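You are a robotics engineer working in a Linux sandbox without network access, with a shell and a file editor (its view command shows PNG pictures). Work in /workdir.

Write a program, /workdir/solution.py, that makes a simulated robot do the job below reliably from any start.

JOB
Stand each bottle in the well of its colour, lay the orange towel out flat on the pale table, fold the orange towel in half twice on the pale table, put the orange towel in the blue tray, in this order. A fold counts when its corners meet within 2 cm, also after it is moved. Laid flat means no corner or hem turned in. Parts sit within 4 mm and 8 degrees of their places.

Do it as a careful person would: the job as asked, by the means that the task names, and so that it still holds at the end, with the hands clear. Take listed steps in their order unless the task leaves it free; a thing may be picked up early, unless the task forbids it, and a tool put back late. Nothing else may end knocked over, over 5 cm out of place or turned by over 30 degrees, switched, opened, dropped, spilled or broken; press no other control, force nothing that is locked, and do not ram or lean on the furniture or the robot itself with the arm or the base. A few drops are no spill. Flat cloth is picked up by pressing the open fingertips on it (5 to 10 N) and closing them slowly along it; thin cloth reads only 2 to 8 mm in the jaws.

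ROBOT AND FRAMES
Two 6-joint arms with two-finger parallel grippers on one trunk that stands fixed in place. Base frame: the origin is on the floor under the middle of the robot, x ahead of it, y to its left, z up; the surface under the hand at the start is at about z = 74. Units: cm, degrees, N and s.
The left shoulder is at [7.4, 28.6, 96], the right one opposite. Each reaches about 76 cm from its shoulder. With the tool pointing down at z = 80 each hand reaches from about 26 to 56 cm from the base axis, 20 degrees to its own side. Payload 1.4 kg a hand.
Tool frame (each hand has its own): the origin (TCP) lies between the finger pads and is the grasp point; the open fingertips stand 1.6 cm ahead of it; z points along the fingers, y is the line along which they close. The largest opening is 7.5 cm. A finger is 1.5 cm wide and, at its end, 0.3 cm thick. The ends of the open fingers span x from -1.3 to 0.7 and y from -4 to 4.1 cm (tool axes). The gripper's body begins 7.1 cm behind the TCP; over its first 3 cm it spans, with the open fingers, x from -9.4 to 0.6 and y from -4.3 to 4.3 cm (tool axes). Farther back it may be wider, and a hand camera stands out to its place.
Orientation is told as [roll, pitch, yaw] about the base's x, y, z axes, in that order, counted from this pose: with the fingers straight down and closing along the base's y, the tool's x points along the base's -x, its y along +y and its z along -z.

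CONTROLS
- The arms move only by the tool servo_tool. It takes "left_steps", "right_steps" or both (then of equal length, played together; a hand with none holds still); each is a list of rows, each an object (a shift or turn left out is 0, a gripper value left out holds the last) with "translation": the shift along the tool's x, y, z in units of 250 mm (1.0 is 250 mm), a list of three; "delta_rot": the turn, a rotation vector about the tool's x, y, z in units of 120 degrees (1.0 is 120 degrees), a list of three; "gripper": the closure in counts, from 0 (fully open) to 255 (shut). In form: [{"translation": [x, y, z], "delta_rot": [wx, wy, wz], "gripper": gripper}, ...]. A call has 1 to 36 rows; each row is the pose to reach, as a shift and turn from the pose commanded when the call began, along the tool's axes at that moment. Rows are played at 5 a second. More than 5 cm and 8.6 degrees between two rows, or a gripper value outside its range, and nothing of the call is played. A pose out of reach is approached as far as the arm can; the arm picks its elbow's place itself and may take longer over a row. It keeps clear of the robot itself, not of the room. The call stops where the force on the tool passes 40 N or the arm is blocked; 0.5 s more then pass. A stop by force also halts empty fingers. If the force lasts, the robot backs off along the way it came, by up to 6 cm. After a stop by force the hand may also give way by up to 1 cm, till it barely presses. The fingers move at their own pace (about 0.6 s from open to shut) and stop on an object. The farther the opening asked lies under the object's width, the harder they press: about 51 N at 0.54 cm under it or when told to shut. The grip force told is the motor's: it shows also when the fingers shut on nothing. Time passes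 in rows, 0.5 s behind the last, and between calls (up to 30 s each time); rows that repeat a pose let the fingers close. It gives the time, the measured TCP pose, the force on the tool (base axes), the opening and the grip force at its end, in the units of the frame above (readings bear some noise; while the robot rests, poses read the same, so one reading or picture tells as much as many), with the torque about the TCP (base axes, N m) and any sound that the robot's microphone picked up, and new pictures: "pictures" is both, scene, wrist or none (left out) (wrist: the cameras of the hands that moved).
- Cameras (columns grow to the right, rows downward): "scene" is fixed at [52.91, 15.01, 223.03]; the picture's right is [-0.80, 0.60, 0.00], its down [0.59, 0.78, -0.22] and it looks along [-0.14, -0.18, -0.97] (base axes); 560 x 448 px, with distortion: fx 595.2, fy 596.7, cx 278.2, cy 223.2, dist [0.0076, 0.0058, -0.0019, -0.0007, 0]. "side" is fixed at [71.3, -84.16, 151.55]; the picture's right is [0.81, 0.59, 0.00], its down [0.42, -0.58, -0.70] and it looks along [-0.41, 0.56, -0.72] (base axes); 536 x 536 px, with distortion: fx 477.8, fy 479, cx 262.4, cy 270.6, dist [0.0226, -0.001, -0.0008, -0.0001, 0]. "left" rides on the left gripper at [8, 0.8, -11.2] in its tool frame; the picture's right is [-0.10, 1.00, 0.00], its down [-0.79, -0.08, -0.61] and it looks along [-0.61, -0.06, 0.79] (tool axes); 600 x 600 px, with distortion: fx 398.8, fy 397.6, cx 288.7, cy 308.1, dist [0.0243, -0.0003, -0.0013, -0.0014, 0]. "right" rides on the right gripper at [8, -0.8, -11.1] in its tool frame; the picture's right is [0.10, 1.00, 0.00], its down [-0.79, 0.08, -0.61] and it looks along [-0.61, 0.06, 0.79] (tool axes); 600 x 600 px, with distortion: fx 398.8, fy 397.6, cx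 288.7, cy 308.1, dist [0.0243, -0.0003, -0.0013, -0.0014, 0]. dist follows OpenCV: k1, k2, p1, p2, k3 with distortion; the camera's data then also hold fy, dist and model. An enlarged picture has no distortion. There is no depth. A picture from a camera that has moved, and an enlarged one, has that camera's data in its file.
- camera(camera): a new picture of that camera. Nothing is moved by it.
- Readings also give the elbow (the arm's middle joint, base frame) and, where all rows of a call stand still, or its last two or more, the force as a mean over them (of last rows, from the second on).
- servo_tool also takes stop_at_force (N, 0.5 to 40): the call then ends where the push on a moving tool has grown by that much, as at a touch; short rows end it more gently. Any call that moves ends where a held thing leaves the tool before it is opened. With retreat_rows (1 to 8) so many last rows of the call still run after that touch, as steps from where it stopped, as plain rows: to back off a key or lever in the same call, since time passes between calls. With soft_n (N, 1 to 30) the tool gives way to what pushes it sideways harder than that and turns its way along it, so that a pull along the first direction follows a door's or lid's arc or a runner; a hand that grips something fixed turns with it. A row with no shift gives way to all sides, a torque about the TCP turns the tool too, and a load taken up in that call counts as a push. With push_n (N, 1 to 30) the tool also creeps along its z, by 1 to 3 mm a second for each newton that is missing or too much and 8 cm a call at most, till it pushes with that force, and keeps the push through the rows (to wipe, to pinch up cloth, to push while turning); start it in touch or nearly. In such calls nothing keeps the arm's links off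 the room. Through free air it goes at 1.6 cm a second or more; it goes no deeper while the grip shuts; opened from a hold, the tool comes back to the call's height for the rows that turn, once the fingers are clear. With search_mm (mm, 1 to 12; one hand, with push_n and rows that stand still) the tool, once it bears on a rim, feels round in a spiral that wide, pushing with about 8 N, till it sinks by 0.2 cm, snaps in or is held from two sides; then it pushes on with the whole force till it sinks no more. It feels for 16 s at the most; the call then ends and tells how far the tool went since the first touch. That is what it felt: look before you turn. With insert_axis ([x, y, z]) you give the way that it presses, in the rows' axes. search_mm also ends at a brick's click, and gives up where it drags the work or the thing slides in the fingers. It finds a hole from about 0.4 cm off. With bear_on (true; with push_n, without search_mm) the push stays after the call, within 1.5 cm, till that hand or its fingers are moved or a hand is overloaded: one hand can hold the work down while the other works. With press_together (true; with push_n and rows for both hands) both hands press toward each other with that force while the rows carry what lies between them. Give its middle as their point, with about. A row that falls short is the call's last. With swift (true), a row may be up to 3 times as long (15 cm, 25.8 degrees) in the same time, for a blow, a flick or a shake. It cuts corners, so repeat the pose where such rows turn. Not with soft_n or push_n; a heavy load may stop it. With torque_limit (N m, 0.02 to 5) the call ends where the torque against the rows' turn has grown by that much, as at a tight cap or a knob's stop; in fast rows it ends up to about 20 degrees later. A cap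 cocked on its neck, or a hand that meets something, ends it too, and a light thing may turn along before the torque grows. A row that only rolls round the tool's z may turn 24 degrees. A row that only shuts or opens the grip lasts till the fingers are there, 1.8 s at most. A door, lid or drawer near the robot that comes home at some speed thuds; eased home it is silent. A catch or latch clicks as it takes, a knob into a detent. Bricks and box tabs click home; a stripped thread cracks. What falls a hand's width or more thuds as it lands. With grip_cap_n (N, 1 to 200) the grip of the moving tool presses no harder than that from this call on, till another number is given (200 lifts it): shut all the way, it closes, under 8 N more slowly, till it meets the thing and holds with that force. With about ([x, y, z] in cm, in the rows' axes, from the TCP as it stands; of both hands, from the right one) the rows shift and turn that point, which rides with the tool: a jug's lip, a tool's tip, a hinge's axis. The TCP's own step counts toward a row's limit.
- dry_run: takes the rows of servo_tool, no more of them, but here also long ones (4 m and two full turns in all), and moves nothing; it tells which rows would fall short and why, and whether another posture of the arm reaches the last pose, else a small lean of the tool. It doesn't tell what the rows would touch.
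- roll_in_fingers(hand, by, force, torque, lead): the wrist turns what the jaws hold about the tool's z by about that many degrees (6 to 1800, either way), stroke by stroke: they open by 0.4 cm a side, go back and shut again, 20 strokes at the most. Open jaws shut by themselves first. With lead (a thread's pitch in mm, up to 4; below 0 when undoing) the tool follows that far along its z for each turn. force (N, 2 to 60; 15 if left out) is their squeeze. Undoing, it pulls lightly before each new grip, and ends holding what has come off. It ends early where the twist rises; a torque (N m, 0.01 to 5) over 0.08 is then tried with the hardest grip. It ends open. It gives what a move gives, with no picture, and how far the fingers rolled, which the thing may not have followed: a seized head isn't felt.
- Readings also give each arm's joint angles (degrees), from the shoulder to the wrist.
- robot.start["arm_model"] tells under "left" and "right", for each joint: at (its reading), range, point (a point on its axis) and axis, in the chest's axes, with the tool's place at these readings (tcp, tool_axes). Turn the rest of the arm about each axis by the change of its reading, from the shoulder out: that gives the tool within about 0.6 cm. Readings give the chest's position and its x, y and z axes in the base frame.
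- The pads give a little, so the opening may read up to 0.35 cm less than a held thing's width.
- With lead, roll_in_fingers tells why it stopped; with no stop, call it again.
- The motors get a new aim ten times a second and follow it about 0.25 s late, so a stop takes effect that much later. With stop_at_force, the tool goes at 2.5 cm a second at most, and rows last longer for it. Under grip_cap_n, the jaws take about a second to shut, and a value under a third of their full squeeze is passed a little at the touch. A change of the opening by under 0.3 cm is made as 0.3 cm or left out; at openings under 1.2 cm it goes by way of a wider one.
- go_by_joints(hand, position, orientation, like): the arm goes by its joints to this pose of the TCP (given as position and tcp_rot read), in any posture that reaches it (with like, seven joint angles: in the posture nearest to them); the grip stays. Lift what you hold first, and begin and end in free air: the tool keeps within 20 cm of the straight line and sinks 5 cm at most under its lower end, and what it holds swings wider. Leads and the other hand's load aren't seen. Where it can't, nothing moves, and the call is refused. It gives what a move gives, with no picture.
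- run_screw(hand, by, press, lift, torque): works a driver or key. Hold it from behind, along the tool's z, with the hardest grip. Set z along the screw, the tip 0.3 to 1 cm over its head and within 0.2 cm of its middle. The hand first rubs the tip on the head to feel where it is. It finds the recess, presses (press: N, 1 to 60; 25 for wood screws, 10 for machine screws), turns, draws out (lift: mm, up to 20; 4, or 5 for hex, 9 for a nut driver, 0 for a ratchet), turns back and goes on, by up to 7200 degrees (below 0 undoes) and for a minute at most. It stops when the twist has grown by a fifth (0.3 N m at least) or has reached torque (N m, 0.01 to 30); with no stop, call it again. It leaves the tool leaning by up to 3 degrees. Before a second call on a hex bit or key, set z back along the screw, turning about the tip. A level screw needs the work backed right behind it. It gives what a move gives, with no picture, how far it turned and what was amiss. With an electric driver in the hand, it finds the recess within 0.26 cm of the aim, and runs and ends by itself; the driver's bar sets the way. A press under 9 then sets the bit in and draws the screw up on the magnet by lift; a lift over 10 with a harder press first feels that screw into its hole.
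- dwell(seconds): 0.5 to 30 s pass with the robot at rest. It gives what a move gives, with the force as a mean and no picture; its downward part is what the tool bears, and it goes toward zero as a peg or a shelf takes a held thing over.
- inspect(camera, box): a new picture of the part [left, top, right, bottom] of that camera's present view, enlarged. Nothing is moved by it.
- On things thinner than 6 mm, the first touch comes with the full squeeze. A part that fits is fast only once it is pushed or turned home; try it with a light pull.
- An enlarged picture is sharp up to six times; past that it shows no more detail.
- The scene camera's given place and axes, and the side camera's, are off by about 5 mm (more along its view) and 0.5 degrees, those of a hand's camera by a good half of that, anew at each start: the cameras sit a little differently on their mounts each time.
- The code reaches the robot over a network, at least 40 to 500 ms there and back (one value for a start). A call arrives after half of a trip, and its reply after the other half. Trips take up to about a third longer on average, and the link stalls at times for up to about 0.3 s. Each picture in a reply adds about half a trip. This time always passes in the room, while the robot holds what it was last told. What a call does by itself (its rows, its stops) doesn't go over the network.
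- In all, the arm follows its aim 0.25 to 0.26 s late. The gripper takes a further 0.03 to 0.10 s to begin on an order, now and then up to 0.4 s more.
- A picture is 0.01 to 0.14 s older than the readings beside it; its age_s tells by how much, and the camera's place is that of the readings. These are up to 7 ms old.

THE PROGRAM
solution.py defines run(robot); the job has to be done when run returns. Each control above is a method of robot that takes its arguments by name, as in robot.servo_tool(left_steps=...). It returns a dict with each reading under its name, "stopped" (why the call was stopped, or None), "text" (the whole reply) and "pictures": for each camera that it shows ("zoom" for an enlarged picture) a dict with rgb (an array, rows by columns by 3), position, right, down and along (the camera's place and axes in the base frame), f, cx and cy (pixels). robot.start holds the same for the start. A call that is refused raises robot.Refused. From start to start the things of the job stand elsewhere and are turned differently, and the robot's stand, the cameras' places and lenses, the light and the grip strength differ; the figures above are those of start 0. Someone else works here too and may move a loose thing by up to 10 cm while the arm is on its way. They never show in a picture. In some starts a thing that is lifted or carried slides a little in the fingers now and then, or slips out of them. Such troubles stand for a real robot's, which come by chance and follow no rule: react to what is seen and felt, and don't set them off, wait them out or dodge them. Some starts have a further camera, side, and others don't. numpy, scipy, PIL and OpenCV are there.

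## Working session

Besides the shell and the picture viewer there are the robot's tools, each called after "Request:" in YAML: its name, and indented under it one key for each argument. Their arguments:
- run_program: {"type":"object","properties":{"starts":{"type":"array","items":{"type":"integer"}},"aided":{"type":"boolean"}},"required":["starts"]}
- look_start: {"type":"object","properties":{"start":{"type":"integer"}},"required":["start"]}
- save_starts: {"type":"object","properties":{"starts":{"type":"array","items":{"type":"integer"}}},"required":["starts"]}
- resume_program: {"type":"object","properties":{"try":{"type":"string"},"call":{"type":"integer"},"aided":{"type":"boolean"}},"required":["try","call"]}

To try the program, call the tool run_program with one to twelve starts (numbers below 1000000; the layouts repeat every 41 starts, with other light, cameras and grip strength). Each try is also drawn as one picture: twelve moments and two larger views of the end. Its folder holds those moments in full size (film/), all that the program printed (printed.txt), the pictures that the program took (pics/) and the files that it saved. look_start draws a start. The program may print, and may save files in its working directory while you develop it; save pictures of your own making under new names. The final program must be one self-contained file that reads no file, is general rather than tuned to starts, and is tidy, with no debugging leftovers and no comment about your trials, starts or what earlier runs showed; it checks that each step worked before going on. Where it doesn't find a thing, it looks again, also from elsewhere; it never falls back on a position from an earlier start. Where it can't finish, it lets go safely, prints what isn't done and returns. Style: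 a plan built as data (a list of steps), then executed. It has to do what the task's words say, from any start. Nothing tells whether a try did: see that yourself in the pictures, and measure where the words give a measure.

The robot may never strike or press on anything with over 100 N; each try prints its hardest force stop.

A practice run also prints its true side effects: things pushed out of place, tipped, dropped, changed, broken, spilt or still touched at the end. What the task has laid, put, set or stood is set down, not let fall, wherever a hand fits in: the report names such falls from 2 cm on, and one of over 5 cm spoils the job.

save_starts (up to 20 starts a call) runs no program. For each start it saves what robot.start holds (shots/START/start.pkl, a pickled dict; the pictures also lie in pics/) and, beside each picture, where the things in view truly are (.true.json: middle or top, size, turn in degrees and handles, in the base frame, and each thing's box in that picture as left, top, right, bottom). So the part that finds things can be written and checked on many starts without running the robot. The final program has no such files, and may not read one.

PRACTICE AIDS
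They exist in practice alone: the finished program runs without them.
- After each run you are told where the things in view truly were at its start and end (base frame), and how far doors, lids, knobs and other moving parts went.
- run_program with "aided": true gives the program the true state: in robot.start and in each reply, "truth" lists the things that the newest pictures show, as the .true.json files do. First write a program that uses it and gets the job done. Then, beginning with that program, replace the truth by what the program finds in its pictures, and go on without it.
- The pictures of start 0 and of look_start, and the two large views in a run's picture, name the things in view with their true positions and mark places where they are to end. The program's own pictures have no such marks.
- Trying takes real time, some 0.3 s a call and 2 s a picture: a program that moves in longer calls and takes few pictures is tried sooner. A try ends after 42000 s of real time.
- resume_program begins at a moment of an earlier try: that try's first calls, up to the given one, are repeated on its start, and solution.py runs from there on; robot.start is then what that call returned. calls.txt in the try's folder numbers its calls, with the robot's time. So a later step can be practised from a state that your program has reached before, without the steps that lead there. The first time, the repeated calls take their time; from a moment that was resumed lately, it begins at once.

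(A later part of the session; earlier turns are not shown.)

```bash
cd /workdir && cat > dev/b7.py <<'E'
import sys,time,os; sys.path.insert(0,'/workdir/dev');os.chdir('/tmp')
from b1 import *
s=9;room=true_room(s);rig=Rig(Fake(s));print(room.wall.p,room.holder.pose.p,bearing(room.holder.pose.R[:,0]))
room.bottles={c:room.over_well(c,-WELL_DEPTH) for c in COLOURS}
b=room.bottles['red']=Pose(np.array([46.67,40.61,75.45]),lying_pose(np.zeros(3),bearing(np.array([.51,-.86,0]))).R)
ob=room.obstacles(but=['red'])
for hand in HANDS:
  for sign,spin in ((1,0),(-1,180)):
    for h in (3,4.4):
      for lean in range(30,121,15):
        p=joined(b,grip_at(h,attitude(np.array([spin]),sign*lean)))
        if p.R[0,2,2]>0: continue
        print(hand,spin,h,lean,p.R[0,:,2].round(2),'slack',rig.arms[hand].slack(p).round(1),rig.arms[hand].slack(aloft(p)).round(1),'gap',clearance(hand,p,ob,3.8).round(1),inverse(hand,p).round())
  break
E
python3 dev/b7.py; sed -n 150,260p src/p1_base.py
```

```text
[19.5  44.75 74.  ] [39.9 16.7 77.7] -88.0
left 0 3 30 [-0.44  0.74 -0.5 ] slack [-60.3] [-75.5] gap [-2.9] [[ -8. 101.  14. 112.  43. -32.]]
left 0 3 45 [-0.36  0.61 -0.71] slack [-49.5] [-65.3] gap [0.1] [[ -6.  95.  14. 102.  35. -44.]]
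left 0 3 60 [-0.26  0.43 -0.87] slack [13.5] [-27.1] gap [3.1] [[ -3.  73.  51.  74.  25. -52.]]
left 0 3 75 [-0.13  0.22 -0.97] slack [29.3] [3.9] gap [-0.1] [[  1.  60.  69.  59.  13. -59.]]
left 0 3 90 [ 0.  0. -1.] slack [40.8] [14.7] gap [-3.2] [[  5.  51.  82.  47.  -0. -65.]]
left 0 3 105 [ 0.13 -0.22 -0.97] slack [48.2] [22.8] gap [-5.9] [[ 11.  46.  90.  39. -14. -70.]]
left 0 3 120 [ 0.26 -0.43 -0.87] slack [43.5] [29.] gap [-6.8] [[ 17.  44.  96.  32. -29. -74.]]
left 0 4.4 30 [-0.44  0.74 -0.5 ] slack [-61.2] [-76.1] gap [-2.9] [[ -9. 101.  14. 113.  42. -31.]]
left 0 4.4 45 [-0.36  0.61 -0.71] slack [-50.3] [-65.8] gap [0.1] [[ -7.  95.  14. 102.  34. -42.]]
left 0 4.4 60 [-0.26  0.43 -0.87] slack [4.4] [-57.9] gap [3.1] [[ -5.  76.  44.  78.  24. -51.]]
left 0 4.4 75 [-0.13  0.22 -0.97] slack [27.1] [-0.1] gap [1.1] [[ -1.  62.  65.  61.  13. -58.]]
left 0 4.4 90 [ 0.  0. -1.] slack [39.6] [13.4] gap [-2.] [[  4.  53.  79.  48.  -0. -63.]]
left 0 4.4 105 [ 0.13 -0.22 -0.97] slack [49.2] [22.6] gap [-4.7] [[  9.  47.  89.  39. -14. -68.]]
left 0 4.4 120 [ 0.26 -0.43 -0.87] slack [45.6] [29.8] gap [-6.6] [[ 15.  44.  96.  31. -29. -72.]]
left 180 3 30 [-0.44  0.74 -0.5 ] slack [-65.5] [-81.4] gap [-2.] [[ -4.  93.  14. 118.  46. 144.]]
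left 180 3 45 [-0.36  0.61 -0.71] slack [-11.8] [-38.8] gap [2.1] [[  0.  68.  55.  84.  38. 130.]]
left 180 3 60 [-0.26  0.43 -0.87] slack [-1.2] [-3.4] gap [1.2] [[  5.  56.  73.  65.  27. 119.]]
left 180 3 75 [-0.13  0.22 -0.97] slack [7.1] [7.1] gap [-1.2] [[ 10.  49.  85.  52.  14. 111.]]
left 180 3 90 [-0. -0. -1.] slack [13.8] [13.8] gap [-3.2] [[ 16.  46.  93.  42.  -0. 104.]]
left 180 3 105 [ 0.13 -0.22 -0.97] slack [19.5] [19.5] gap [-7.] [[ 22.  46.  97.  35. -15.  99.]]
left 180 3 120 [ 0.26 -0.43 -0.87] slack [24.6] [24.6] gap [-7.8] [[ 28.  49.  98.  31. -30.  93.]]
left 180 4.4 30 [-0.44  0.74 -0.5 ] slack [-66.4] [-82.] gap [-2.] [[ -5.  93.  14. 118.  45. 145.]]
left 180 4.4 45 [-0.36  0.61 -0.71] slack [-13.5] [-65.2] gap [2.1] [[ -1.  71.  50.  87.  37. 131.]]
left 180 4.4 60 [-0.26  0.43 -0.87] slack [-2.9] [-6.1] gap [2.4] [[  3.  58.  70.  67.  26. 121.]]
left 180 4.4 75 [-0.13  0.22 -0.97] slack [5.4] [5.4] gap [0.] [[  9.  50.  83.  53.  14. 113.]]
left 180 4.4 90 [-0. -0. -1.] slack [12.] [12.] gap [-2.] [[ 15.  46.  91.  43.  -0. 106.]]
left 180 4.4 105 [ 0.13 -0.22 -0.97] slack [17.5] [17.5] gap [-5.6] [[ 20.  46.  96.  35. -15. 101.]]
left 180 4.4 120 [ 0.26 -0.43 -0.87] slack [22.3] [22.3] gap [-8.2] [[ 26.  49.  98.  29. -30.  96.]]
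         @ turn_by(q[..., 4:5] * [1, 0, 0]) @ turn_by(q[..., 5:] * UP) @ FINGERS_DOWN)
    return elbow, end, wrist + link(6.3, pitch + 90), Pose(wrist - R @ WRIST, R)


def forward(hand, q):
    return skeleton(hand, np.asarray(q, float))[3]


def inverse(hand, pose):
    """Joint angles for a pose; one that is too far away gives a straight elbow."""
    w = pose.p + pose.R @ WRIST - shoulder(hand)
    swing = bearing(w)
    M = turn_by(-swing[..., None] * UP) @ pose.R @ FINGERS_DOWN
    pitch = np.arctan2(M[..., 0, 2], M[..., 2, 2])
    tilt = -np.arcsin(np.clip(M[..., 1, 2], -1, 1))
    roll = np.arctan2(M[..., 1, 0], M[..., 1, 1])
    r = norm(w[..., :2]) + WRIST_LINK * np.sin(pitch) - 2
    z = w[..., 2] + WRIST_LINK * np.cos(pitch)
    cosine = (r * r + z * z - UPPER_ARM ** 2 - FOREARM ** 2) / (2 * UPPER_ARM * FOREARM)
    bend = np.arccos(np.clip(cosine, -1, 1))
    lift = np.arctan2(r, z) - np.arctan2(FOREARM * np.sin(bend), UPPER_ARM + FOREARM * np.cos(bend))
    bend = bend + np.radians(FOREARM_BEND)
    return np.degrees(np.stack(
        [np.radians(swing), lift, bend, np.pi + pitch - lift - bend, tilt, roll], -1))


def joint_slack(q):
    """Degrees left before the first joint comes to its end; below 0 is out of reach."""
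    return np.minimum(np.minimum(q - JOINT_RANGE[:, 0], JOINT_RANGE[:, 1] - q).min(-1),
                      WRIST_OVER_ELBOW + q[..., 2] - q[..., 3])


def joint_errors(q, errors):
    """True minus read joint angles: six zero offsets, and the sag of four joints."""
    lift, fore, pitch, tilt = np.radians(
        [q[..., 1], q[..., 1] + q[..., 2] - FOREARM_BEND, q[..., 1:4].sum(-1) - 180, q[..., 4]])
    lever = np.sin(fore) - 0.35 * np.sin(pitch)
    load = np.stack([0 * lift, (np.sin(lift) + lever) / 2, lever, -np.sin(pitch),
                     -np.sin(tilt) * np.cos(pitch), 0 * lift], -1)
    return errors[:6] + load * np.r_[0, errors[6:10], 0]


# Six joint offsets, four sags, and the shift and turn of the hand camera on its mount.
USUAL_ERRORS = np.r_[np.zeros(6), 0, 0.45, 0.55, 0.13, np.zeros(6)]
ERROR_SPREAD = np.r_[1.2, 0.7, 0.9, 2, 2, 2, [0.25] * 4, [0.22] * 3, [0.25] * 3]


class Arm:
    """One arm: converts between true poses and those that its motors read and are told."""

    def __init__(self, hand, reading):
        self.hand = hand
        self.errors = USUAL_ERRORS
        self.take(reading)
        self.told = self.read
        view = View.of(reading["pictures"][hand])
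        self.mount = Pose(local(self.read, view.pose.p), self.read.R.T @ view.pose.R)
        self.camera = View(view.rgb, view.K, self.mount)

    def take(self, reading):
        self.read = Pose(np.array(reading[self.hand + "_position"], float),
                         turn("xyz", reading[self.hand + "_tcp_rot"]) @ FINGERS_DOWN)
        self.opening = reading[self.hand + "_grip_width"]
        self.force = np.array(reading[self.hand + "_force"], float)

    def truly(self, pose, errors=None):
        q = inverse(self.hand, pose)
        return forward(self.hand, q + joint_errors(q, self.errors if errors is None else errors))

    def joints_for(self, pose):
        q = inverse(self.hand, pose)
        return q - joint_errors(q, self.errors)

    def slack(self, pose):
        return joint_slack(self.joints_for(pose))

    def command(self, pose):
        """The pose to tell the motors so that the tool truly comes to this one, or nearest."""
        q = self.joints_for(pose)
        bend = max(0, JOINT_RANGE[2, 0] - q[2], (q[3] - q[2] - WRIST_OVER_ELBOW) / 1.5)
        q[1:4] += [-bend / 2, bend, -bend / 2]
        return forward(self.hand, np.clip(q, *(JOINT_RANGE + [0.3, -0.3]).T))

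    def camera_pose(self, read, errors):
        tool = self.truly(read, errors)
        return Pose(tool.p + tool.R @ (self.mount.p + errors[10:13]),
                    tool.R @ turn_by(errors[13:16]) @ self.mount.R)

    @property
    def pose(self):
        return self.truly(self.read)

    @property
    def aim(self):
        return self.truly(self.told)

    @property
    def tip(self):
        return placed(self.pose, FINGERTIP)

    def between(self, a, b, fractions):
        """Poses on the way from a to b: straight where the joints allow it."""
        t = np.asarray(fractions)[:, None]
        line = a.p + t * (b.p - a.p)
        straight = Pose(line, a.R @ turn_by(t * turn_vector(a.R.T @ b.R)))
        qa, qb = inverse(self.hand, a), inverse(self.hand, b)
        swung = forward(self.hand, qa + t * (qb - qa))
        least = min(0.2, joint_slack(qa), joint_slack(qb)) - 0.1
        for way in (straight, Pose(line, swung.R)):
            if joint_slack(inverse(self.hand, way)).min() >= least:
                return way
```

```bash
cd /workdir && cat > dev/b8.py <<'E'
import sys,time,os; sys.path.insert(0,'/workdir/dev');os.chdir('/tmp')
from b1 import *
rng=np.random.default_rng(0);N=Counter()
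for s in (9,6,7,3,13,1):
  room=true_room(s);rig=Rig(Fake(s));seated={c:room.over_well(c,-WELL_DEPTH) for c in COLOURS};out=[]
  for k in range(150):
    room.bottles=dict(seated);ob=room.obstacles(but=['red','board'])
    p=np.array([rng.uniform(18,58),rng.uniform(-8,room.wall.p[1]),74]);p[2]=room.ground(p);b=lying_pose(p,rng.uniform(0,360))
    pts=placed(b,np.outer([0.5,3,5.5,7.5],UP))
    if min(box_distance(x,pts).min() for x in ob)<1.45: continue
    room.bottles['red']=b;ob=room.obstacles(but=['red'])
    def ok(leans,hs): return any(np.isfinite(reach_cost(rig,hand,joined(b,grip_at(h,attitude(np.full(len(leans),spin),sign*leans))),ob,3.8)).any() for hand in HANDS for h in hs for sign,spin in ((1,0),(-1,180)))
    a=ok(np.arange(36,61,6),[4.4]) or ok(np.arange(60,121,15),[3.0]);c=a or ok(np.arange(36,145,4),[1.8,3,4.4])
    N['n']+=1;N['a']+=a;N['c']+=c
    if not c: out.append('(%.0f %.0f w%.1f h%.1f %.0f)'%(*p[:2],-local(room.wall,pts)[:,1].max(),box_distance(room.obstacles(but=list(COLOURS)+['wall','board','tray'])[0],pts).min(),bearing(b.R[:,2])))
  print(s,*out)
print(N)
E
python3 dev/b8.py
```

```text
9 (25 38 w6.3 h12.7 -165) (28 38 w5.3 h12.2 21) (36 42 w2.4 h13.5 180) (21 36 w6.9 h15.7 24) (41 2 w41.9 h2.2 -171) (21 18 w22.9 h15.9 -92) (57 19 w22.7 h14.3 -89) (46 8 w33.8 h2.8 -84) (26 38 w5.9 h12.8 -157) (24 23 w18.3 h11.5 -109) (41 2 w42.1 h1.8 -9) (34 3 w40.8 h3.1 -22) (57 36 w5.2 h16.1 -80) (46 23 w18.4 h2.8 -96)
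6 (18 24 w31.2 h23.1 66) (57 52 w5.9 h16.9 -14) (18 40 w15.4 h23.5 -116) (29 54 w3.6 h21.3 9) (35 56 w1.6 h19.5 165) (19 36 w18.8 h22.8 79) (52 35 w19.8 h4.0 99) (58 53 w2.0 h16.9 104) (42 16 w39.4 h1.9 -95) (19 -1 w56.1 h26.1 58) (18 34 w21.1 h23.6 108) (51 43 w12.2 h4.3 88)
7 (20 46 w2.4 h19.1 -172) (56 28 w17.2 h11.2 81) (21 44 w2.8 h19.3 54) (29 45 w1.6 h11.6 40) (41 9 w39.2 h13.7 168) (19 -0 w46.5 h28.6 -69)
3 (19 31 w10.2 h16.2 -76) (54 39 w3.1 h12.2 -46) (21 32 w9.3 h14.3 82) (35 28 w13.6 h1.9 103) (56 11 w32.1 h6.9 154) (57 43 w2.0 h14.5 1) (55 38 w5.1 h12.3 140) (20 40 w3.2 h13.7 -152) (56 41 w2.0 h13.7 152) (45 7 w35.4 h2.4 -57)
13 (19 14 w32.1 h20.4 113) (18 44 w2.1 h22.4 -57) (56 4 w43.9 h7.5 157) (47 35 w12.0 h2.1 140) (44 5 w43.0 h2.5 -167) (48 47 w1.5 h12.8 19) (49 5 w41.4 h1.5 121) (20 -2 w48.2 h22.4 101) (52 45 w4.2 h12.8 174) (54 42 w5.0 h11.8 138) (19 47 w1.6 h23.9 5) (31 35 w13.1 h7.2 -169) (18 16 w30.3 h21.6 81)
1 (27 17 w31.1 h9.1 -161) (24 43 w6.4 h16.1 -171) (39 33 w16.2 h2.1 -174) (19 39 w8.2 h19.7 -137) (18 32 w14.9 h16.9 -50) (49 13 w33.2 h2.4 -76) (19 45 w3.2 h21.8 15) (36 35 w14.1 h4.5 -170) (19 -0 w46.4 h23.4 -66) (28 45 w3.3 h16.9 -167) (55 16 w33.1 h5.9 -167) (52 3 w43.5 h3.5 116)
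Counter({'n': 707, 'c': 640, 'a': 581})
```

```bash
cd /workdir && sed -i 's/def ok(leans,hs):/def ok(leans,hs,sp=(0,)):/; s/attitude(np.full(len(leans),spin),sign\*leans)/attitude(np.full(len(leans),spin+q),sign*leans)/; s/for hand in HANDS for h in hs/for hand in HANDS for q in sp for h in hs/; s/ok(np.arange(36,145,4),\[1.8,3,4.4\])/ok(np.arange(36,145,6),[1.8,4.4],(0,16,-16))/' dev/b8.py && python3 dev/b8.py
```

```text
9 (36 42 w2.4 h13.5 180) (41 2 w41.9 h2.2 -171) (46 23 w18.4 h2.8 -96)
6 (18 24 w31.2 h23.1 66) (19 36 w18.8 h22.8 79) (52 35 w19.8 h4.0 99) (19 -1 w56.1 h26.1 58) (18 34 w21.1 h23.6 108) (51 43 w12.2 h4.3 88)
7 (20 46 w2.4 h19.1 -172) (21 44 w2.8 h19.3 54) (19 -0 w46.5 h28.6 -69)
3 (35 28 w13.6 h1.9 103) (57 43 w2.0 h14.5 1) (20 40 w3.2 h13.7 -152) (56 41 w2.0 h13.7 152)
13 (18 44 w2.1 h22.4 -57) (19 47 w1.6 h23.9 5) (18 16 w30.3 h21.6 81)
1 (39 33 w16.2 h2.1 -174) (18 32 w14.9 h16.9 -50) (19 45 w3.2 h21.8 15) (19 -0 w46.4 h23.4 -66)
Counter({'n': 707, 'c': 684, 'a': 581})
```

```bash
cd /workdir && python3 - <<'E'
import sys;sys.path.insert(0,'/workdir/dev')
from ed import *
fn('p5_bottles','plan_righting','''
def plan_righting(rig, room, colour):
    """How to stand a lying bottle on a free place, or else lay it where that can be done.

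    In a tight spot, the hand may take it near either end, and tilt aside as far as the table lets it.
    """
    def best(leans, heights, tilts, places, costs):
        few = np.argsort(costs)[:900]
        return min((plan_transfer(rig, room, colour, sign * leans, np.add(spin, tilts), height,
                                  chosen(places, few), costs[few])
                    for sign, spin in ((1, 0), (-1, 180)) for height in heights), key=lambda plan: plan[0])

    near = room.bottles[colour].p
    cost, transfer = best(np.arange(36, 61, 6), [4.4], [0], *free_places(room, colour, near, True))
    if cost < 12:
        return cost, transfer
    places, costs = free_places(room, colour, near, False)
    costs += 2 * np.min([reach_cost(rig, hand, joined(places, grip_at(4.4, R)),
                                    room.obstacles(but=[colour]), 5.0) + (hand == "right")
                         for hand in HANDS for R in (attitude(0, 54), attitude(180, -48))], axis=0)
    cost, transfer = best(np.arange(60, 121, 15), [3.0], [0], places, costs)
    if np.isfinite(cost):
        return cost, transfer
    return best(np.arange(36, 145, 6), [1.8, 4.4], [0, 16, -16], places, costs)
''')
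E
echo 'CAP=560
def all_seated(room): return True' > src/tw.py
python3 dev/build.py tw; cat >> dev/b7.py <<'E'
t=time.time();c,tr=plan_righting(rig,room,'red');print(c,tr.hand,tr.grip.p,tr.grip.R[:,2],tr.place.p,time.time()-t)
E
python3 dev/b7.py | tail -1
python3 - <<'E'
import re
s=open('/workdir/dev/w1.py').read()
s=s.replace("room.packet_facing=90;","").replace("S={}\n","S={}\nsol.measure_fold=lambda room:0\n")
s=s.replace("        try: sol.survey_towel(rig,room);f()","        room.layers=1\n        try: sol.survey_towel(rig,room);f()")
open('/workdir/dev/w1.py','w').write(s)
E
ONLY=short,draw,fold1,turn,fold2,put dev/w.sh
```

```text
2723 lines
0.986299861088084 left [-0.73 -0.21  4.65] [ 0.91  0.26 -0.31] [50.   40.   75.45] 1.1361041069030762
0 0 gap 4.0 [ 23.8 -11. ] 4.0 [(2, 5.3)] 317s sim 8s cpu
2 0 gap 4.5 [ 23.8 -13. ] -4.0 [(2, 8.4)] 298s sim 7s cpu
3 0 gap 4.1 [ 23.8 -16.5] -4.0 [('slide', inf)] 263s sim 7s cpu
6 4.5 gap 4.8 [23.8 -6.5] -4.0 [(2, 5.9)] 310s sim 8s cpu
8 10 gap 3.9 [ 23.8 -18.5] 4.0 [('slide', inf), (2, 6.5)] 303s sim 8s cpu
9 0 gap 5.8 [ 23.  -17.5] 0.0 [(1, 5.1)] 251s sim 7s cpu
  !! left [ 31.98   6.78 113.84] [-37.75 -29.96 119.5   17.61  -9.27  -3.04] slack 55.5 clear -0.6
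  !! left [ 31.47   5.97 114.31] [-43.32 -29.64 118.33  18.2   -0.01  -0.  ] slack 56.7 clear -1.4
10 0 gap 5.8 [23.  -9.5] 0.0 [] 313s sim 8s cpu
12 6 gap 4.5 [ 23.8 -12.5] -4.0 [(2, 7.7)] 301s sim 8s cpu
13 0 gap 4.7 [ 23.8 -12. ] -4.0 [(2, 7.5)] 252s sim 7s cpu
  !! left [30.08  2.63 99.29] [-53.76 -22.91 149.43 -19.16  12.29   4.06] slack 25.6 clear -0.3
14 6 gap 4.7 [ 23. -13.] 0.0 [(1, 5.8), (2, 7.9)] 301s sim 8s cpu
  !! left [ 27.75   3.09 108.91] [-56.54 -22.59 115.42  29.18  14.08   9.92] slack 58.8 clear -0.3
16 0 gap 5.9 [23.  -6.5] 0.0 [] 306s sim 8s cpu
20 6 gap 4.9 [ 23.  -16.5] 0.0 [(1, 6.0)] 315s sim 8s cpu
23 0 gap 5.5 [ 23.8 -19.5] -4.0 [('slide', inf), ('slide', inf), ('slide', inf), ('slide', inf), ('slide', inf), (2, 5.3)] 255s sim 10s cpu
25 0 gap 5.9 [23. -8.] 0.0 [(1, 5.5)] 256s sim 7s cpu
26 3 gap 4.6 [ 23. -13.] 0.0 [(1, 5.9), ('hems', 30.1)] 321s sim 8s cpu
27 4.5 gap 4.4 [24.6 -3.5] -8.0 [(2, 13.7)] 250s sim 7s cpu
```

Request:
run_program:
  starts: [1,10,2,13,3,9,11,6,4,12,5,7]
  aided: true

```text
start 1: the program ran to its end; ended at 327 s after 150 calls; force stops 0; side effects: none; picture: runs/076_start1/film.png
truly, at the start (base frame, cm): white bottle holder middle [42.2, 18.8, 76.3], turned 99.0 degrees; green treatment bottle middle [22.5, 14.3, 75.4], turned -95.0 degrees; blue treatment bottle middle [33.1, 31.7, 78.9], turned -95.0 degrees; yellow treatment bottle middle [32.4, 14.5, 78.9], turned 77.0 degrees; purple treatment bottle middle [23.4, 23.0, 75.4], turned -79.0 degrees; red treatment bottle middle [32.7, 26.5, 78.9], turned -95.0 degrees; orange towel middle [45.4, -12.2, 76.6], its own corners [[54.3, -11.2, 74.3], [49.4, -0.2, 74.3], [42.5, 0.2, 75.2], [36.4, -21.6, 74.3]], 23% lying open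; pale table top [55.0, -29.2, 74.0], turned 90.0 degrees; towel tray top [41.8, -51.8, 74.4], turned -81.0 degrees; small project board middle [37.7, 20.8, 74.4], turned -95.0 degrees
truly, at the end (base frame, cm): white bottle holder middle [42.2, 18.8, 76.3], turned 99.0 degrees; green treatment bottle middle [22.5, 14.3, 75.4], turned -95.0 degrees; blue treatment bottle middle [33.1, 31.7, 78.9], turned -95.0 degrees; yellow treatment bottle middle [32.4, 14.5, 78.9], turned 77.0 degrees; purple treatment bottle middle [23.4, 23.0, 75.4], turned -79.0 degrees; red treatment bottle middle [32.7, 26.5, 78.9], turned -95.0 degrees; orange towel middle [40.5, -52.2, 75.7], its own corners [[29.7, -59.2, 75.9], [29.8, -58.5, 75.3], [30.8, -57.6, 74.7], [29.0, -57.3, 76.8]], 27% lying open; pale table top [55.0, -29.2, 74.0], turned 90.0 degrees; towel tray top [41.8, -51.8, 74.4], turned -81.0 degrees; small project board middle [37.7, 20.8, 74.4], turned -95.0 degrees; blue tray middle [41.8, -51.8, 75.7], turned -81.0 degrees
The job is done.

start 10: the program ran to its end; ended at 595 s after 273 calls; force stops 1, the hardest at 42 N; side effects: drip towel is still touched; picture: runs/076_start10/film.png
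truly, at the start (base frame, cm): white bottle holder middle [45.3, 24.2, 76.3], turned -90.0 degrees; green treatment bottle middle [37.9, 16.4, 78.9], turned -61.0 degrees; blue treatment bottle middle [33.8, 26.9, 78.9], turned -10.0 degrees; yellow treatment bottle middle [26.3, 10.6, 75.5], turned 97.0 degrees; purple treatment bottle middle [26.3, 31.7, 75.4], turned -89.0 degrees; red treatment bottle middle [39.5, 25.5, 78.9], turned -164.0 degrees; orange towel middle [37.0, -18.4, 76.3], its own corners [[46.6, -17.7, 74.3], [39.5, -7.4, 74.3], [29.9, -6.1, 77.4], [27.7, -29.0, 74.5]], 30% lying open; pale table top [55.0, -29.2, 74.0], turned 90.0 degrees; towel tray top [43.9, -53.8, 74.4], turned -79.0 degrees; small project board middle [40.3, 24.2, 74.4], turned -90.0 degrees; blue tray middle [43.9, -53.8, 75.7], turned -79.0 degrees
truly, at the end (base frame, cm): white bottle holder middle [45.3, 24.2, 76.3], turned -90.0 degrees; green treatment bottle middle [37.9, 16.4, 78.9], turned -61.0 degrees; blue treatment bottle middle [33.8, 26.9, 78.9], turned -10.0 degrees; yellow treatment bottle middle [26.3, 10.6, 75.5], turned 97.0 degrees; purple treatment bottle middle [26.3, 31.7, 75.4], turned -89.0 degrees; red treatment bottle middle [39.5, 25.5, 78.9], turned -164.0 degrees; orange towel middle [47.2, -10.1, 75.3], its own corners [[49.6, -19.1, 76.3], [54.2, -20.9, 75.5], [53.6, -20.9, 74.5], [35.5, -9.6, 74.3]], 28% lying open; pale table top [55.0, -29.2, 74.0], turned 90.0 degrees; towel tray top [43.9, -53.8, 74.4], turned -79.0 degrees; small project board middle [40.3, 24.2, 74.4], turned -90.0 degrees; blue tray middle [43.9, -53.8, 75.7], turned -79.0 degrees
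lay the towel out flat: the right hand holds no cloth
lay the towel out flat: the right hand holds no cloth
capped

start 2: the program ran to its end; ended at 587 s after 288 calls; force stops 0; side effects: drip towel is still touched; picture: runs/076_start2/film.png
truly, at the start (base frame, cm): white bottle holder middle [46.1, 17.3, 76.3], turned -96.0 degrees; green treatment bottle middle [37.7, 18.7, 78.9], turned -87.0 degrees; blue treatment bottle middle [24.8, 32.8, 75.4], turned -86.0 degrees; yellow treatment bottle middle [38.3, 9.1, 78.9], turned 84.0 degrees; purple treatment bottle middle [25.3, 23.3, 75.4], turned -92.0 degrees; red treatment bottle middle [44.6, 33.3, 78.9], turned -111.0 degrees; orange towel middle [39.8, -19.7, 76.1], its own corners [[49.2, -21.7, 74.3], [44.4, -11.1, 74.3], [38.6, -7.0, 76.5], [25.6, -27.2, 74.5]], 30% lying open; pale table top [55.0, -29.2, 74.0], turned 90.0 degrees; towel tray top [39.4, -49.1, 74.4], turned -108.0 degrees; small project board middle [39.7, 21.2, 74.4], turned -86.0 degrees; blue tray middle [39.4, -49.1, 75.7], turned -108.0 degrees
truly, at the end (base frame, cm): white bottle holder middle [46.1, 17.3, 76.3], turned -96.0 degrees; green treatment bottle middle [37.7, 18.7, 78.9], turned -87.0 degrees; blue treatment bottle middle [24.8, 32.8, 75.4], turned -86.0 degrees; yellow treatment bottle middle [40.6, 4.0, 75.5], turned 19.0 degrees; purple treatment bottle middle [25.3, 23.3, 75.4], turned -92.0 degrees; red treatment bottle middle [44.6, 33.3, 78.9], turned -111.0 degrees; orange towel middle [47.6, -14.4, 74.8], its own corners [[57.0, -28.3, 74.9], [55.1, -3.0, 75.8], [56.5, -2.3, 74.3], [56.0, -30.9, 75.4]], 48% lying open; pale table top [55.0, -29.2, 74.0],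 turned 90.0 degrees; towel tray top [39.4, -49.1, 74.4], turned -108.0 degrees; small project board middle [39.7, 21.2, 74.4], turned -86.0 degrees; blue tray middle [39.4, -49.1, 75.7], turned -108.0 degrees
lay the towel out flat: the towel's corners are out of reach
lay the towel out flat: the towel's corners are out of reach
lay the towel out flat: the towel's corners are out of reach
lay the towel out flat: the towel's corners are out of reach
capped

start 13: the program ran to its end; ended at 653 s after 291 calls; force stops 0; side effects: none; picture: runs/076_start13/film.png
truly, at the start (base frame, cm): white bottle holder middle [43.4, 20.4, 76.3], turned -91.0 degrees; green treatment bottle middle [34.6, 20.2, 78.9], turned -92.0 degrees; blue treatment bottle middle [24.7, 17.2, 75.4], turned 82.0 degrees; yellow treatment bottle middle [37.7, 25.5, 78.9], turned -84.0 degrees; purple treatment bottle middle [23.6, 27.2, 75.4], turned 89.0 degrees; red treatment bottle middle [29.8, 32.6, 78.9], turned 13.0 degrees; orange towel middle [43.4, -13.8, 76.3], its own corners [[53.1, -15.5, 74.3], [47.8, -4.5, 74.3], [40.6, -0.3, 75.6], [30.6, -23.1, 74.5]], 30% lying open; pale table top [55.0, -29.2, 74.0], turned 90.0 degrees; towel tray top [39.0, -45.3, 74.4], turned -96.0 degrees; small project board middle [38.4, 20.5, 74.4], turned -91.0 degrees; blue tray middle [39.0, -45.3, 75.7], turned -96.0 degrees
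truly, at the end (base frame, cm): white bottle holder middle [43.4, 20.4, 76.3], turned -91.0 degrees; green treatment bottle middle [34.6, 20.2, 78.9], turned -92.0 degrees; blue treatment bottle middle [24.7, 17.2, 75.4], turned 82.0 degrees; yellow treatment bottle middle [37.7, 25.5, 78.9], turned -84.0 degrees; purple treatment bottle middle [23.6, 27.2, 75.4], turned 89.0 degrees; red treatment bottle middle [29.8, 32.6, 78.9], turned 13.0 degrees; orange towel middle [45.3, -13.9, 74.6], its own corners [[57.2, -0.7, 74.9], [54.4, -30.1, 74.8], [56.1, -27.7, 74.4], [56.2, -0.3, 76.4]], 51% lying open; pale table top [55.0, -29.2, 74.0], turned 90.0 degrees; towel tray top [39.0, -45.3, 74.4], turned -96.0 degrees; small project board middle [38.4, 20.5, 74.4], turned -91.0 degrees; blue tray middle [39.0, -45.3, 75.7], turned -96.0 degrees
capped

start 3: the program ran to its end; ended at 620 s after 260 calls; force stops 0; side effects: drip towel is still touched; picture: runs/076_start3/film.png
truly, at the start (base frame, cm): white bottle holder middle [40.6, 24.0, 76.3], turned -78.0 degrees; green treatment bottle middle [36.4, 7.2, 78.9], turned 128.0 degrees; blue treatment bottle middle [28.3, 33.6, 75.4], turned -8.0 degrees; yellow treatment bottle middle [28.9, 14.8, 78.9], turned 100.0 degrees; purple treatment bottle middle [42.7, 7.7, 78.9], turned 132.0 degrees; red treatment bottle middle [30.5, 21.4, 78.9], turned -98.0 degrees; orange towel middle [38.9, -24.3, 76.2], its own corners [[48.3, -25.7, 74.3], [42.6, -15.4, 74.3], [36.8, -11.0, 74.3], [25.9, -32.5, 74.5]], 29% lying open; pale table top [55.0, -34.3, 74.0], turned 90.0 degrees; towel tray top [47.6, -54.4, 74.4], turned -116.0 degrees; small project board middle [35.2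, 15.5, 74.4], turned -98.0 degrees; blue tray middle [47.6, -54.4, 75.7], turned -116.0 degrees
truly, at the end (base frame, cm): white bottle holder middle [40.6, 24.0, 76.3], turned -78.0 degrees; green treatment bottle middle [36.4, 7.2, 78.9], turned 128.0 degrees; blue treatment bottle middle [28.3, 33.6, 75.4], turned -8.0 degrees; yellow treatment bottle middle [28.9, 14.8, 78.9], turned 100.0 degrees; purple treatment bottle middle [42.7, 7.7, 78.9], turned 132.0 degrees; red treatment bottle middle [30.5, 21.4, 78.9], turned -98.0 degrees; orange towel middle [52.8, -24.1, 75.0], its own corners [[34.0, -35.4, 74.8], [36.9, -17.5, 76.7], [56.0, -6.1, 74.3], [54.1, -34.0, 76.5]], 57% lying open; pale table top [55.0, -34.3, 74.0], turned 90.0 degrees; towel tray top [47.6, -54.4, 74.4], turned -116.0 degrees; small project board middle [35.2, 15.5, 74.4], turned -98.0 degrees; blue tray middle [47.6, -54.4, 75.7], turned -116.0 degrees
lay the towel out flat: the hanging towel's end is out of reach
lay the towel out flat: no short edge of the towel came to hand
capped

start 9: the program ran to its end; ended at 613 s after 257 calls; force stops 0; side effects: drip towel is still touched; picture: runs/076_start9/film.png
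truly, at the start (base frame, cm): white bottle holder middle [39.9, 16.7, 76.3], turned -88.0 degrees; green treatment bottle middle [29.6, 11.1, 78.9], turned -88.0 degrees; blue treatment bottle middle [25.7, 20.1, 78.9], turned -21.0 degrees; yellow treatment bottle middle [30.8, 3.9, 78.9], turned 156.0 degrees; purple treatment bottle middle [31.0, 19.9, 78.9], turned 99.0 degrees; red treatment bottle middle [20.6, 8.6, 75.4], turned 91.0 degrees; orange towel middle [32.2, -23.2, 76.2], its own corners [[41.1, -23.7, 74.3], [34.7, -13.2, 74.3], [26.4, -10.9, 77.2], [22.1, -33.0, 74.3]], 29% lying open; pale table top [50.0, -34.3, 74.0], turned 90.0 degrees; towel tray top [37.1, -58.0, 74.4], turned -65.0 degrees; small project board middle [34.9, 16.5, 74.4], turned -88.0 degrees; blue tray middle [37.1, -58.0, 75.7], turned -65.0 degrees
truly, at the end (base frame, cm): white bottle holder middle [39.9, 16.7, 76.3], turned -88.0 degrees; green treatment bottle middle [29.6, 11.1, 78.9], turned -88.0 degrees; blue treatment bottle middle [25.7, 20.1, 78.9], turned -21.0 degrees; yellow treatment bottle middle [30.8, 3.9, 78.9], turned 156.0 degrees; purple treatment bottle middle [31.0, 19.9, 78.9], turned 99.0 degrees; red treatment bottle middle [20.6, 8.6, 75.4], turned 91.0 degrees; orange towel middle [43.2, -20.7, 75.3], its own corners [[50.4, -34.0, 75.1], [54.1, -34.7, 75.9], [47.1, -13.4, 75.8], [28.6, -3.2, 74.3]], 41% lying open; pale table top [50.0, -34.3, 74.0], turned 90.0 degrees; towel tray top [37.1, -58.0, 74.4], turned -65.0 degrees; blue tray middle [37.1, -58.0, 75.7], turned -65.0 degrees; small project board middle [34.9, 16.5, 74.4], turned -88.0 degrees
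lay the towel out flat: the towel's corners are out of reach
lay the towel out flat: no tip of the towel is in reach
capped

start 11: the program ran to its end; ended at 569 s after 245 calls; force stops 0; side effects: drip towel is still touched; picture: runs/076_start11/film.png
truly, at the start (base frame, cm): white bottle holder middle [42.6, 19.4, 76.3], turned -87.0 degrees; green treatment bottle middle [28.9, 15.6, 78.9], turned -141.0 degrees; blue treatment bottle middle [31.6, 30.8, 78.9], turned 25.0 degrees; yellow treatment bottle middle [32.7, 8.4, 78.9], turned -87.0 degrees; purple treatment bottle middle [36.7, 17.8, 78.9], turned 15.0 degrees; red treatment bottle middle [30.2, 23.9, 78.9], turned 21.0 degrees; orange towel middle [38.7, -17.5, 76.5], its own corners [[47.2, -16.7, 74.3], [39.1, -7.1, 74.3], [38.0, -8.1, 76.3], [30.3, -28.1, 74.3]], 23% lying open; pale table top [55.0, -29.2, 74.0], turned 90.0 degrees; towel tray top [48.2, -51.1, 74.4], turned -78.0 degrees; small project board middle [37.6, 19.1, 74.4], turned -87.0 degrees
truly, at the end (base frame, cm): white bottle holder middle [42.6, 19.4, 76.3], turned -87.0 degrees; green treatment bottle middle [28.9, 15.6, 78.9], turned -141.0 degrees; blue treatment bottle middle [31.6, 30.8, 78.9], turned 25.0 degrees; yellow treatment bottle middle [32.4, 8.4, 78.9], turned -100.0 degrees; purple treatment bottle middle [36.7, 17.8, 78.9], turned 15.0 degrees; red treatment bottle middle [30.2, 23.9, 78.9], turned 21.0 degrees; orange towel middle [46.7, -14.7, 75.3], its own corners [[60.3, -27.8, 74.3], [51.4, -6.0, 74.3], [27.8, -8.6, 74.6], [36.6, -24.5, 77.9]], 48% lying open; pale table top [55.0, -29.2, 74.0], turned 90.0 degrees; towel tray top [48.2, -51.1, 74.4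], turned -78.0 degrees; blue tray middle [48.2, -51.1, 75.7], turned -78.0 degrees; small project board middle [37.6, 19.1, 74.4], turned -87.0 degrees
lay the towel out flat: no short edge of the towel came to hand
capped

start 6: the program ran to its end; ended at 577 s after 259 calls; force stops 0; side effects: drip towel is still touched; picture: runs/076_start6/film.png
truly, at the start (base frame, cm): white bottle holder middle [46.3, 24.2, 76.3], turned 96.0 degrees; green treatment bottle middle [36.6, 36.8, 78.9], turned 87.0 degrees; blue treatment bottle middle [36.1, 49.4, 75.5], turned 172.0 degrees; yellow treatment bottle middle [35.8, 21.3, 78.9], turned -87.0 degrees; purple treatment bottle middle [44.2, 42.6, 78.9], turned 178.0 degrees; red treatment bottle middle [37.2, 43.8, 78.9], turned -112.0 degrees; orange towel middle [46.3, -8.6, 76.3], its own corners [[55.5, -7.9, 74.3], [47.2, 1.2, 74.3], [38.4, 1.6, 78.1], [38.9, -21.4, 74.4]], 27% lying open; pale table top [55.0, -19.2, 74.0], turned 90.0 degrees; towel tray top [45.7, -39.9, 74.4], turned -110.0 degrees; small project board middle [40.7, 32.0, 74.4], turned -87.0 degrees; blue tray middle [45.7, -39.9, 75.7], turned -110.0 degrees
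truly, at the end (base frame, cm): white bottle holder middle [46.3, 24.2, 76.3], turned 96.0 degrees; green treatment bottle middle [36.6, 36.8, 78.9], turned 87.0 degrees; blue treatment bottle middle [36.1, 49.4, 75.5], turned 172.0 degrees; yellow treatment bottle middle [35.8, 21.3, 78.9], turned -87.0 degrees; purple treatment bottle middle [44.2, 42.6, 78.9], turned 178.0 degrees; red treatment bottle middle [37.2, 43.8, 78.9], turned -112.0 degrees; orange towel middle [36.0, -1.5, 108.1], its own corners [[37.5, 23.2, 101.1], [34.6, -0.7, 86.2], [35.6, -27.6, 115.1], [32.5, -4.4, 102.0]], 16% lying open; pale table top [55.0, -19.2, 74.0], turned 90.0 degrees; towel tray top [46.9, -43.0, 74.4], turned -113.0 degrees
capped

start 4: the program ran to its end; ended at 588 s after 258 calls; force stops 0; side effects: drip towel is still touched; picture: runs/076_start4/film.png
truly, at the start (base frame, cm): white bottle holder middle [44.4, 22.1, 76.3], turned -88.0 degrees; green treatment bottle middle [30.7, 33.8, 78.9], turned -176.0 degrees; blue treatment bottle middle [37.3, 33.7, 78.9], turned 178.0 degrees; yellow treatment bottle middle [25.8, 12.1, 75.4], turned -90.0 degrees; purple treatment bottle middle [25.0, 21.0, 75.4], turned -89.0 degrees; red treatment bottle middle [38.7, 18.8, 78.9], turned 2.0 degrees; orange towel middle [48.8, -18.5, 76.2], its own corners [[57.8, -18.0, 74.3], [49.9, -8.6, 74.3], [44.1, -5.4, 75.5], [37.6, -28.9, 74.5]], 30% lying open; pale table top [55.0, -29.2, 74.0], turned 90.0 degrees; towel tray top [39.5, -53.4, 74.4], turned -112.0 degrees; small project board middle [39.4, 22.0, 74.4], turned -88.0 degrees
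truly, at the end (base frame, cm): white bottle holder middle [44.4, 22.1, 76.3], turned -88.0 degrees; green treatment bottle middle [30.7, 33.8, 78.9], turned -176.0 degrees; blue treatment bottle middle [37.3, 33.7, 78.9], turned 178.0 degrees; yellow treatment bottle middle [25.8, 12.1, 75.4], turned -90.0 degrees; purple treatment bottle middle [25.0, 21.0, 75.4], turned -89.0 degrees; red treatment bottle middle [38.7, 18.8, 78.9], turned 2.0 degrees; orange towel middle [34.9, -23.6, 112.4], its own corners [[35.1, -3.8, 115.5], [37.1, -19.0, 104.6], [32.8, -34.4, 96.1], [33.9, -27.1, 100.2]], 16% lying open; pale table top [55.0, -29.2, 74.0], turned 90.0 degrees; towel tray top [39.5, -53.4, 74.4], turned -112.0 degrees
capped

start 12: the program ran to its end; ended at 703 s after 301 calls; force stops 0; side effects: towel tray was pushed out of place; picture: runs/076_start12/film.png
truly, at the start (base frame, cm): white bottle holder middle [44.7, 19.0, 76.3], turned -92.0 degrees; green treatment bottle middle [34.0, 14.2, 78.9], turned -92.0 degrees; blue treatment bottle middle [35.8, 36.8, 75.4], turned -174.0 degrees; yellow treatment bottle middle [33.8, 9.0, 78.9], turned -92.0 degrees; purple treatment bottle middle [34.2, 19.4, 78.9], turned -92.0 degrees; red treatment bottle middle [25.9, 32.1, 75.4], turned -93.0 degrees; orange towel middle [43.6, -19.0, 76.2], its own corners [[52.9, -18.7, 74.3], [46.9, -7.7, 74.3], [40.5, -5.7, 74.7], [32.1, -26.5, 74.5]], 29% lying open; pale table top [55.0, -29.2, 74.0], turned 90.0 degrees; towel tray top [37.3, -43.7, 74.4], turned -111.0 degrees; blue tray middle [37.3, -43.7, 75.7], turned -111.0 degrees; small project board middle [39.7, 19.2, 74.4], turned -92.0 degrees
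truly, at the end (base frame, cm): white bottle holder middle [44.7, 19.0, 76.3], turned -92.0 degrees; green treatment bottle middle [34.0, 14.2, 78.9], turned -92.0 degrees; blue treatment bottle middle [35.8, 36.8, 75.4], turned -174.0 degrees; yellow treatment bottle middle [33.8, 9.0, 78.9], turned -92.0 degrees; purple treatment bottle middle [34.2, 19.4, 78.9], turned -92.0 degrees; red treatment bottle middle [25.9, 32.1, 75.4], turned -93.0 degrees; orange towel middle [46.1, -15.2, 74.6], its own corners [[57.9, -0.6, 75.1], [56.8, -29.5, 74.6], [55.1, -31.3, 74.3], [58.1, -1.8, 74.3]], 52% lying open; pale table top [55.0, -29.2, 74.0], turned 90.0 degrees; towel tray top [34.8, -49.5, 74.4], turned -111.0 degrees; blue tray middle [34.8, -49.5, 75.7], turned -111.0 degrees; small project board middle [39.7, 19.2, 74.4], turned -92.0 degrees
capped

start 5: the program ran to its end; ended at 694 s after 284 calls; force stops 0; side effects: towel tray was pushed out of place; picture: runs/076_start5/film.png
truly, at the start (base frame, cm): white bottle holder middle [46.7, 17.2, 76.3], turned 84.0 degrees; green treatment bottle middle [37.3, 15.7, 78.9], turned -4.0 degrees; blue treatment bottle middle [29.0, 34.2, 78.9], turned 99.0 degrees; yellow treatment bottle middle [23.8, 18.9, 75.4], turned 87.0 degrees; purple treatment bottle middle [32.3, 5.8, 75.4], turned 1.0 degrees; red treatment bottle middle [22.9, 27.0, 75.4], turned -88.0 degrees; orange towel middle [43.9, -14.3, 76.3], its own corners [[53.4, -16.0, 74.3], [47.9, -5.4, 74.3], [41.7, -1.5, 74.3], [32.6, -25.2, 74.4]], 29% lying open; pale table top [55.0, -29.2, 74.0], turned 90.0 degrees; towel tray top [40.7, -42.1, 74.4], turned -84.0 degrees; small project board middle [38.2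, 22.9, 74.4], turned -89.0 degrees; blue tray middle [40.7, -42.1, 75.7], turned -84.0 degrees
truly, at the end (base frame, cm): white bottle holder middle [46.7, 17.2, 76.3], turned 84.0 degrees; green treatment bottle middle [37.3, 15.7, 78.9], turned -4.0 degrees; blue treatment bottle middle [29.0, 34.2, 78.9], turned 99.0 degrees; yellow treatment bottle middle [23.8, 18.9, 75.4], turned 87.0 degrees; purple treatment bottle middle [32.3, 5.8, 75.4], turned 1.0 degrees; red treatment bottle middle [22.9, 27.0, 75.4], turned -88.0 degrees; orange towel middle [45.3, -16.4, 74.6], its own corners [[56.1, -2.0, 74.3], [55.9, -31.9, 74.3], [57.0, -29.1, 75.1], [55.1, -1.4, 76.8]], 52% lying open; pale table top [55.0, -29.2, 74.0], turned 90.0 degrees; towel tray top [41.4, -49.1, 74.4], turned -84.0 degrees; small project board middle [38.2, 22.9, 74.4], turned -89.0 degrees; blue tray middle [41.4, -49.1, 75.7], turned -84.0 degrees
lay the towel out flat: the towel's corners are out of reach
capped

start 7: the program ran to its end; ended at 597 s after 267 calls; force stops 0; side effects: drip towel is still touched; picture: runs/076_start7/film.png
truly, at the start (base frame, cm): white bottle holder middle [42.7, 35.1, 76.3], turned -106.0 degrees; green treatment bottle middle [45.7, 15.0, 78.9], turned -13.0 degrees; blue treatment bottle middle [23.2, 35.1, 75.4], turned -89.0 degrees; yellow treatment bottle middle [23.2, 19.1, 75.4], turned 93.0 degrees; purple treatment bottle middle [34.3, 10.3, 78.9], turned -41.0 degrees; red treatment bottle middle [32.0, 28.0, 78.9], turned -87.0 degrees; orange towel middle [42.6, -12.8, 76.1], its own corners [[52.1, -14.5, 74.3], [46.8, -3.7, 74.3], [40.5, 0.1, 76.6], [30.2, -21.7, 74.5]], 30% lying open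; pale table top [55.0, -29.2, 74.0], turned 90.0 degrees; towel tray top [38.4, -48.6, 74.4], turned -89.0 degrees; small project board middle [37.8, 23.1, 74.4], turned -87.0 degrees; blue tray middle [38.4, -48.6, 75.7], turned -89.0 degrees
truly, at the end (base frame, cm): white bottle holder middle [42.7, 35.1, 76.3], turned -106.0 degrees; green treatment bottle middle [45.7, 15.0, 78.9], turned -13.0 degrees; blue treatment bottle middle [23.2, 35.1, 75.4], turned -89.0 degrees; yellow treatment bottle middle [23.2, 19.1, 75.4], turned 93.0 degrees; purple treatment bottle middle [34.6, 5.3, 75.5], turned 162.0 degrees; red treatment bottle middle [32.0, 28.0, 78.9], turned -87.0 degrees; orange towel middle [48.0, -9.5, 75.6], its own corners [[51.0, -18.7, 75.4], [50.9, -18.0, 75.1], [53.8, -19.9, 74.3], [50.4, -17.6, 77.1]], 25% lying open; pale table top [55.0, -29.2, 74.0], turned 90.0 degrees; towel tray top [38.4, -48.6, 74.4], turned -89.0 degrees; blue tray middle [38.4, -48.6, 75.7], turned -89.0 degrees; small project board middle [37.8, 23.1, 74.4], turned -87.0 degrees
fold the towel in half again: a layer of the towel was left behind
fold the towel in half again: a layer of the towel was left behind
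capped
```

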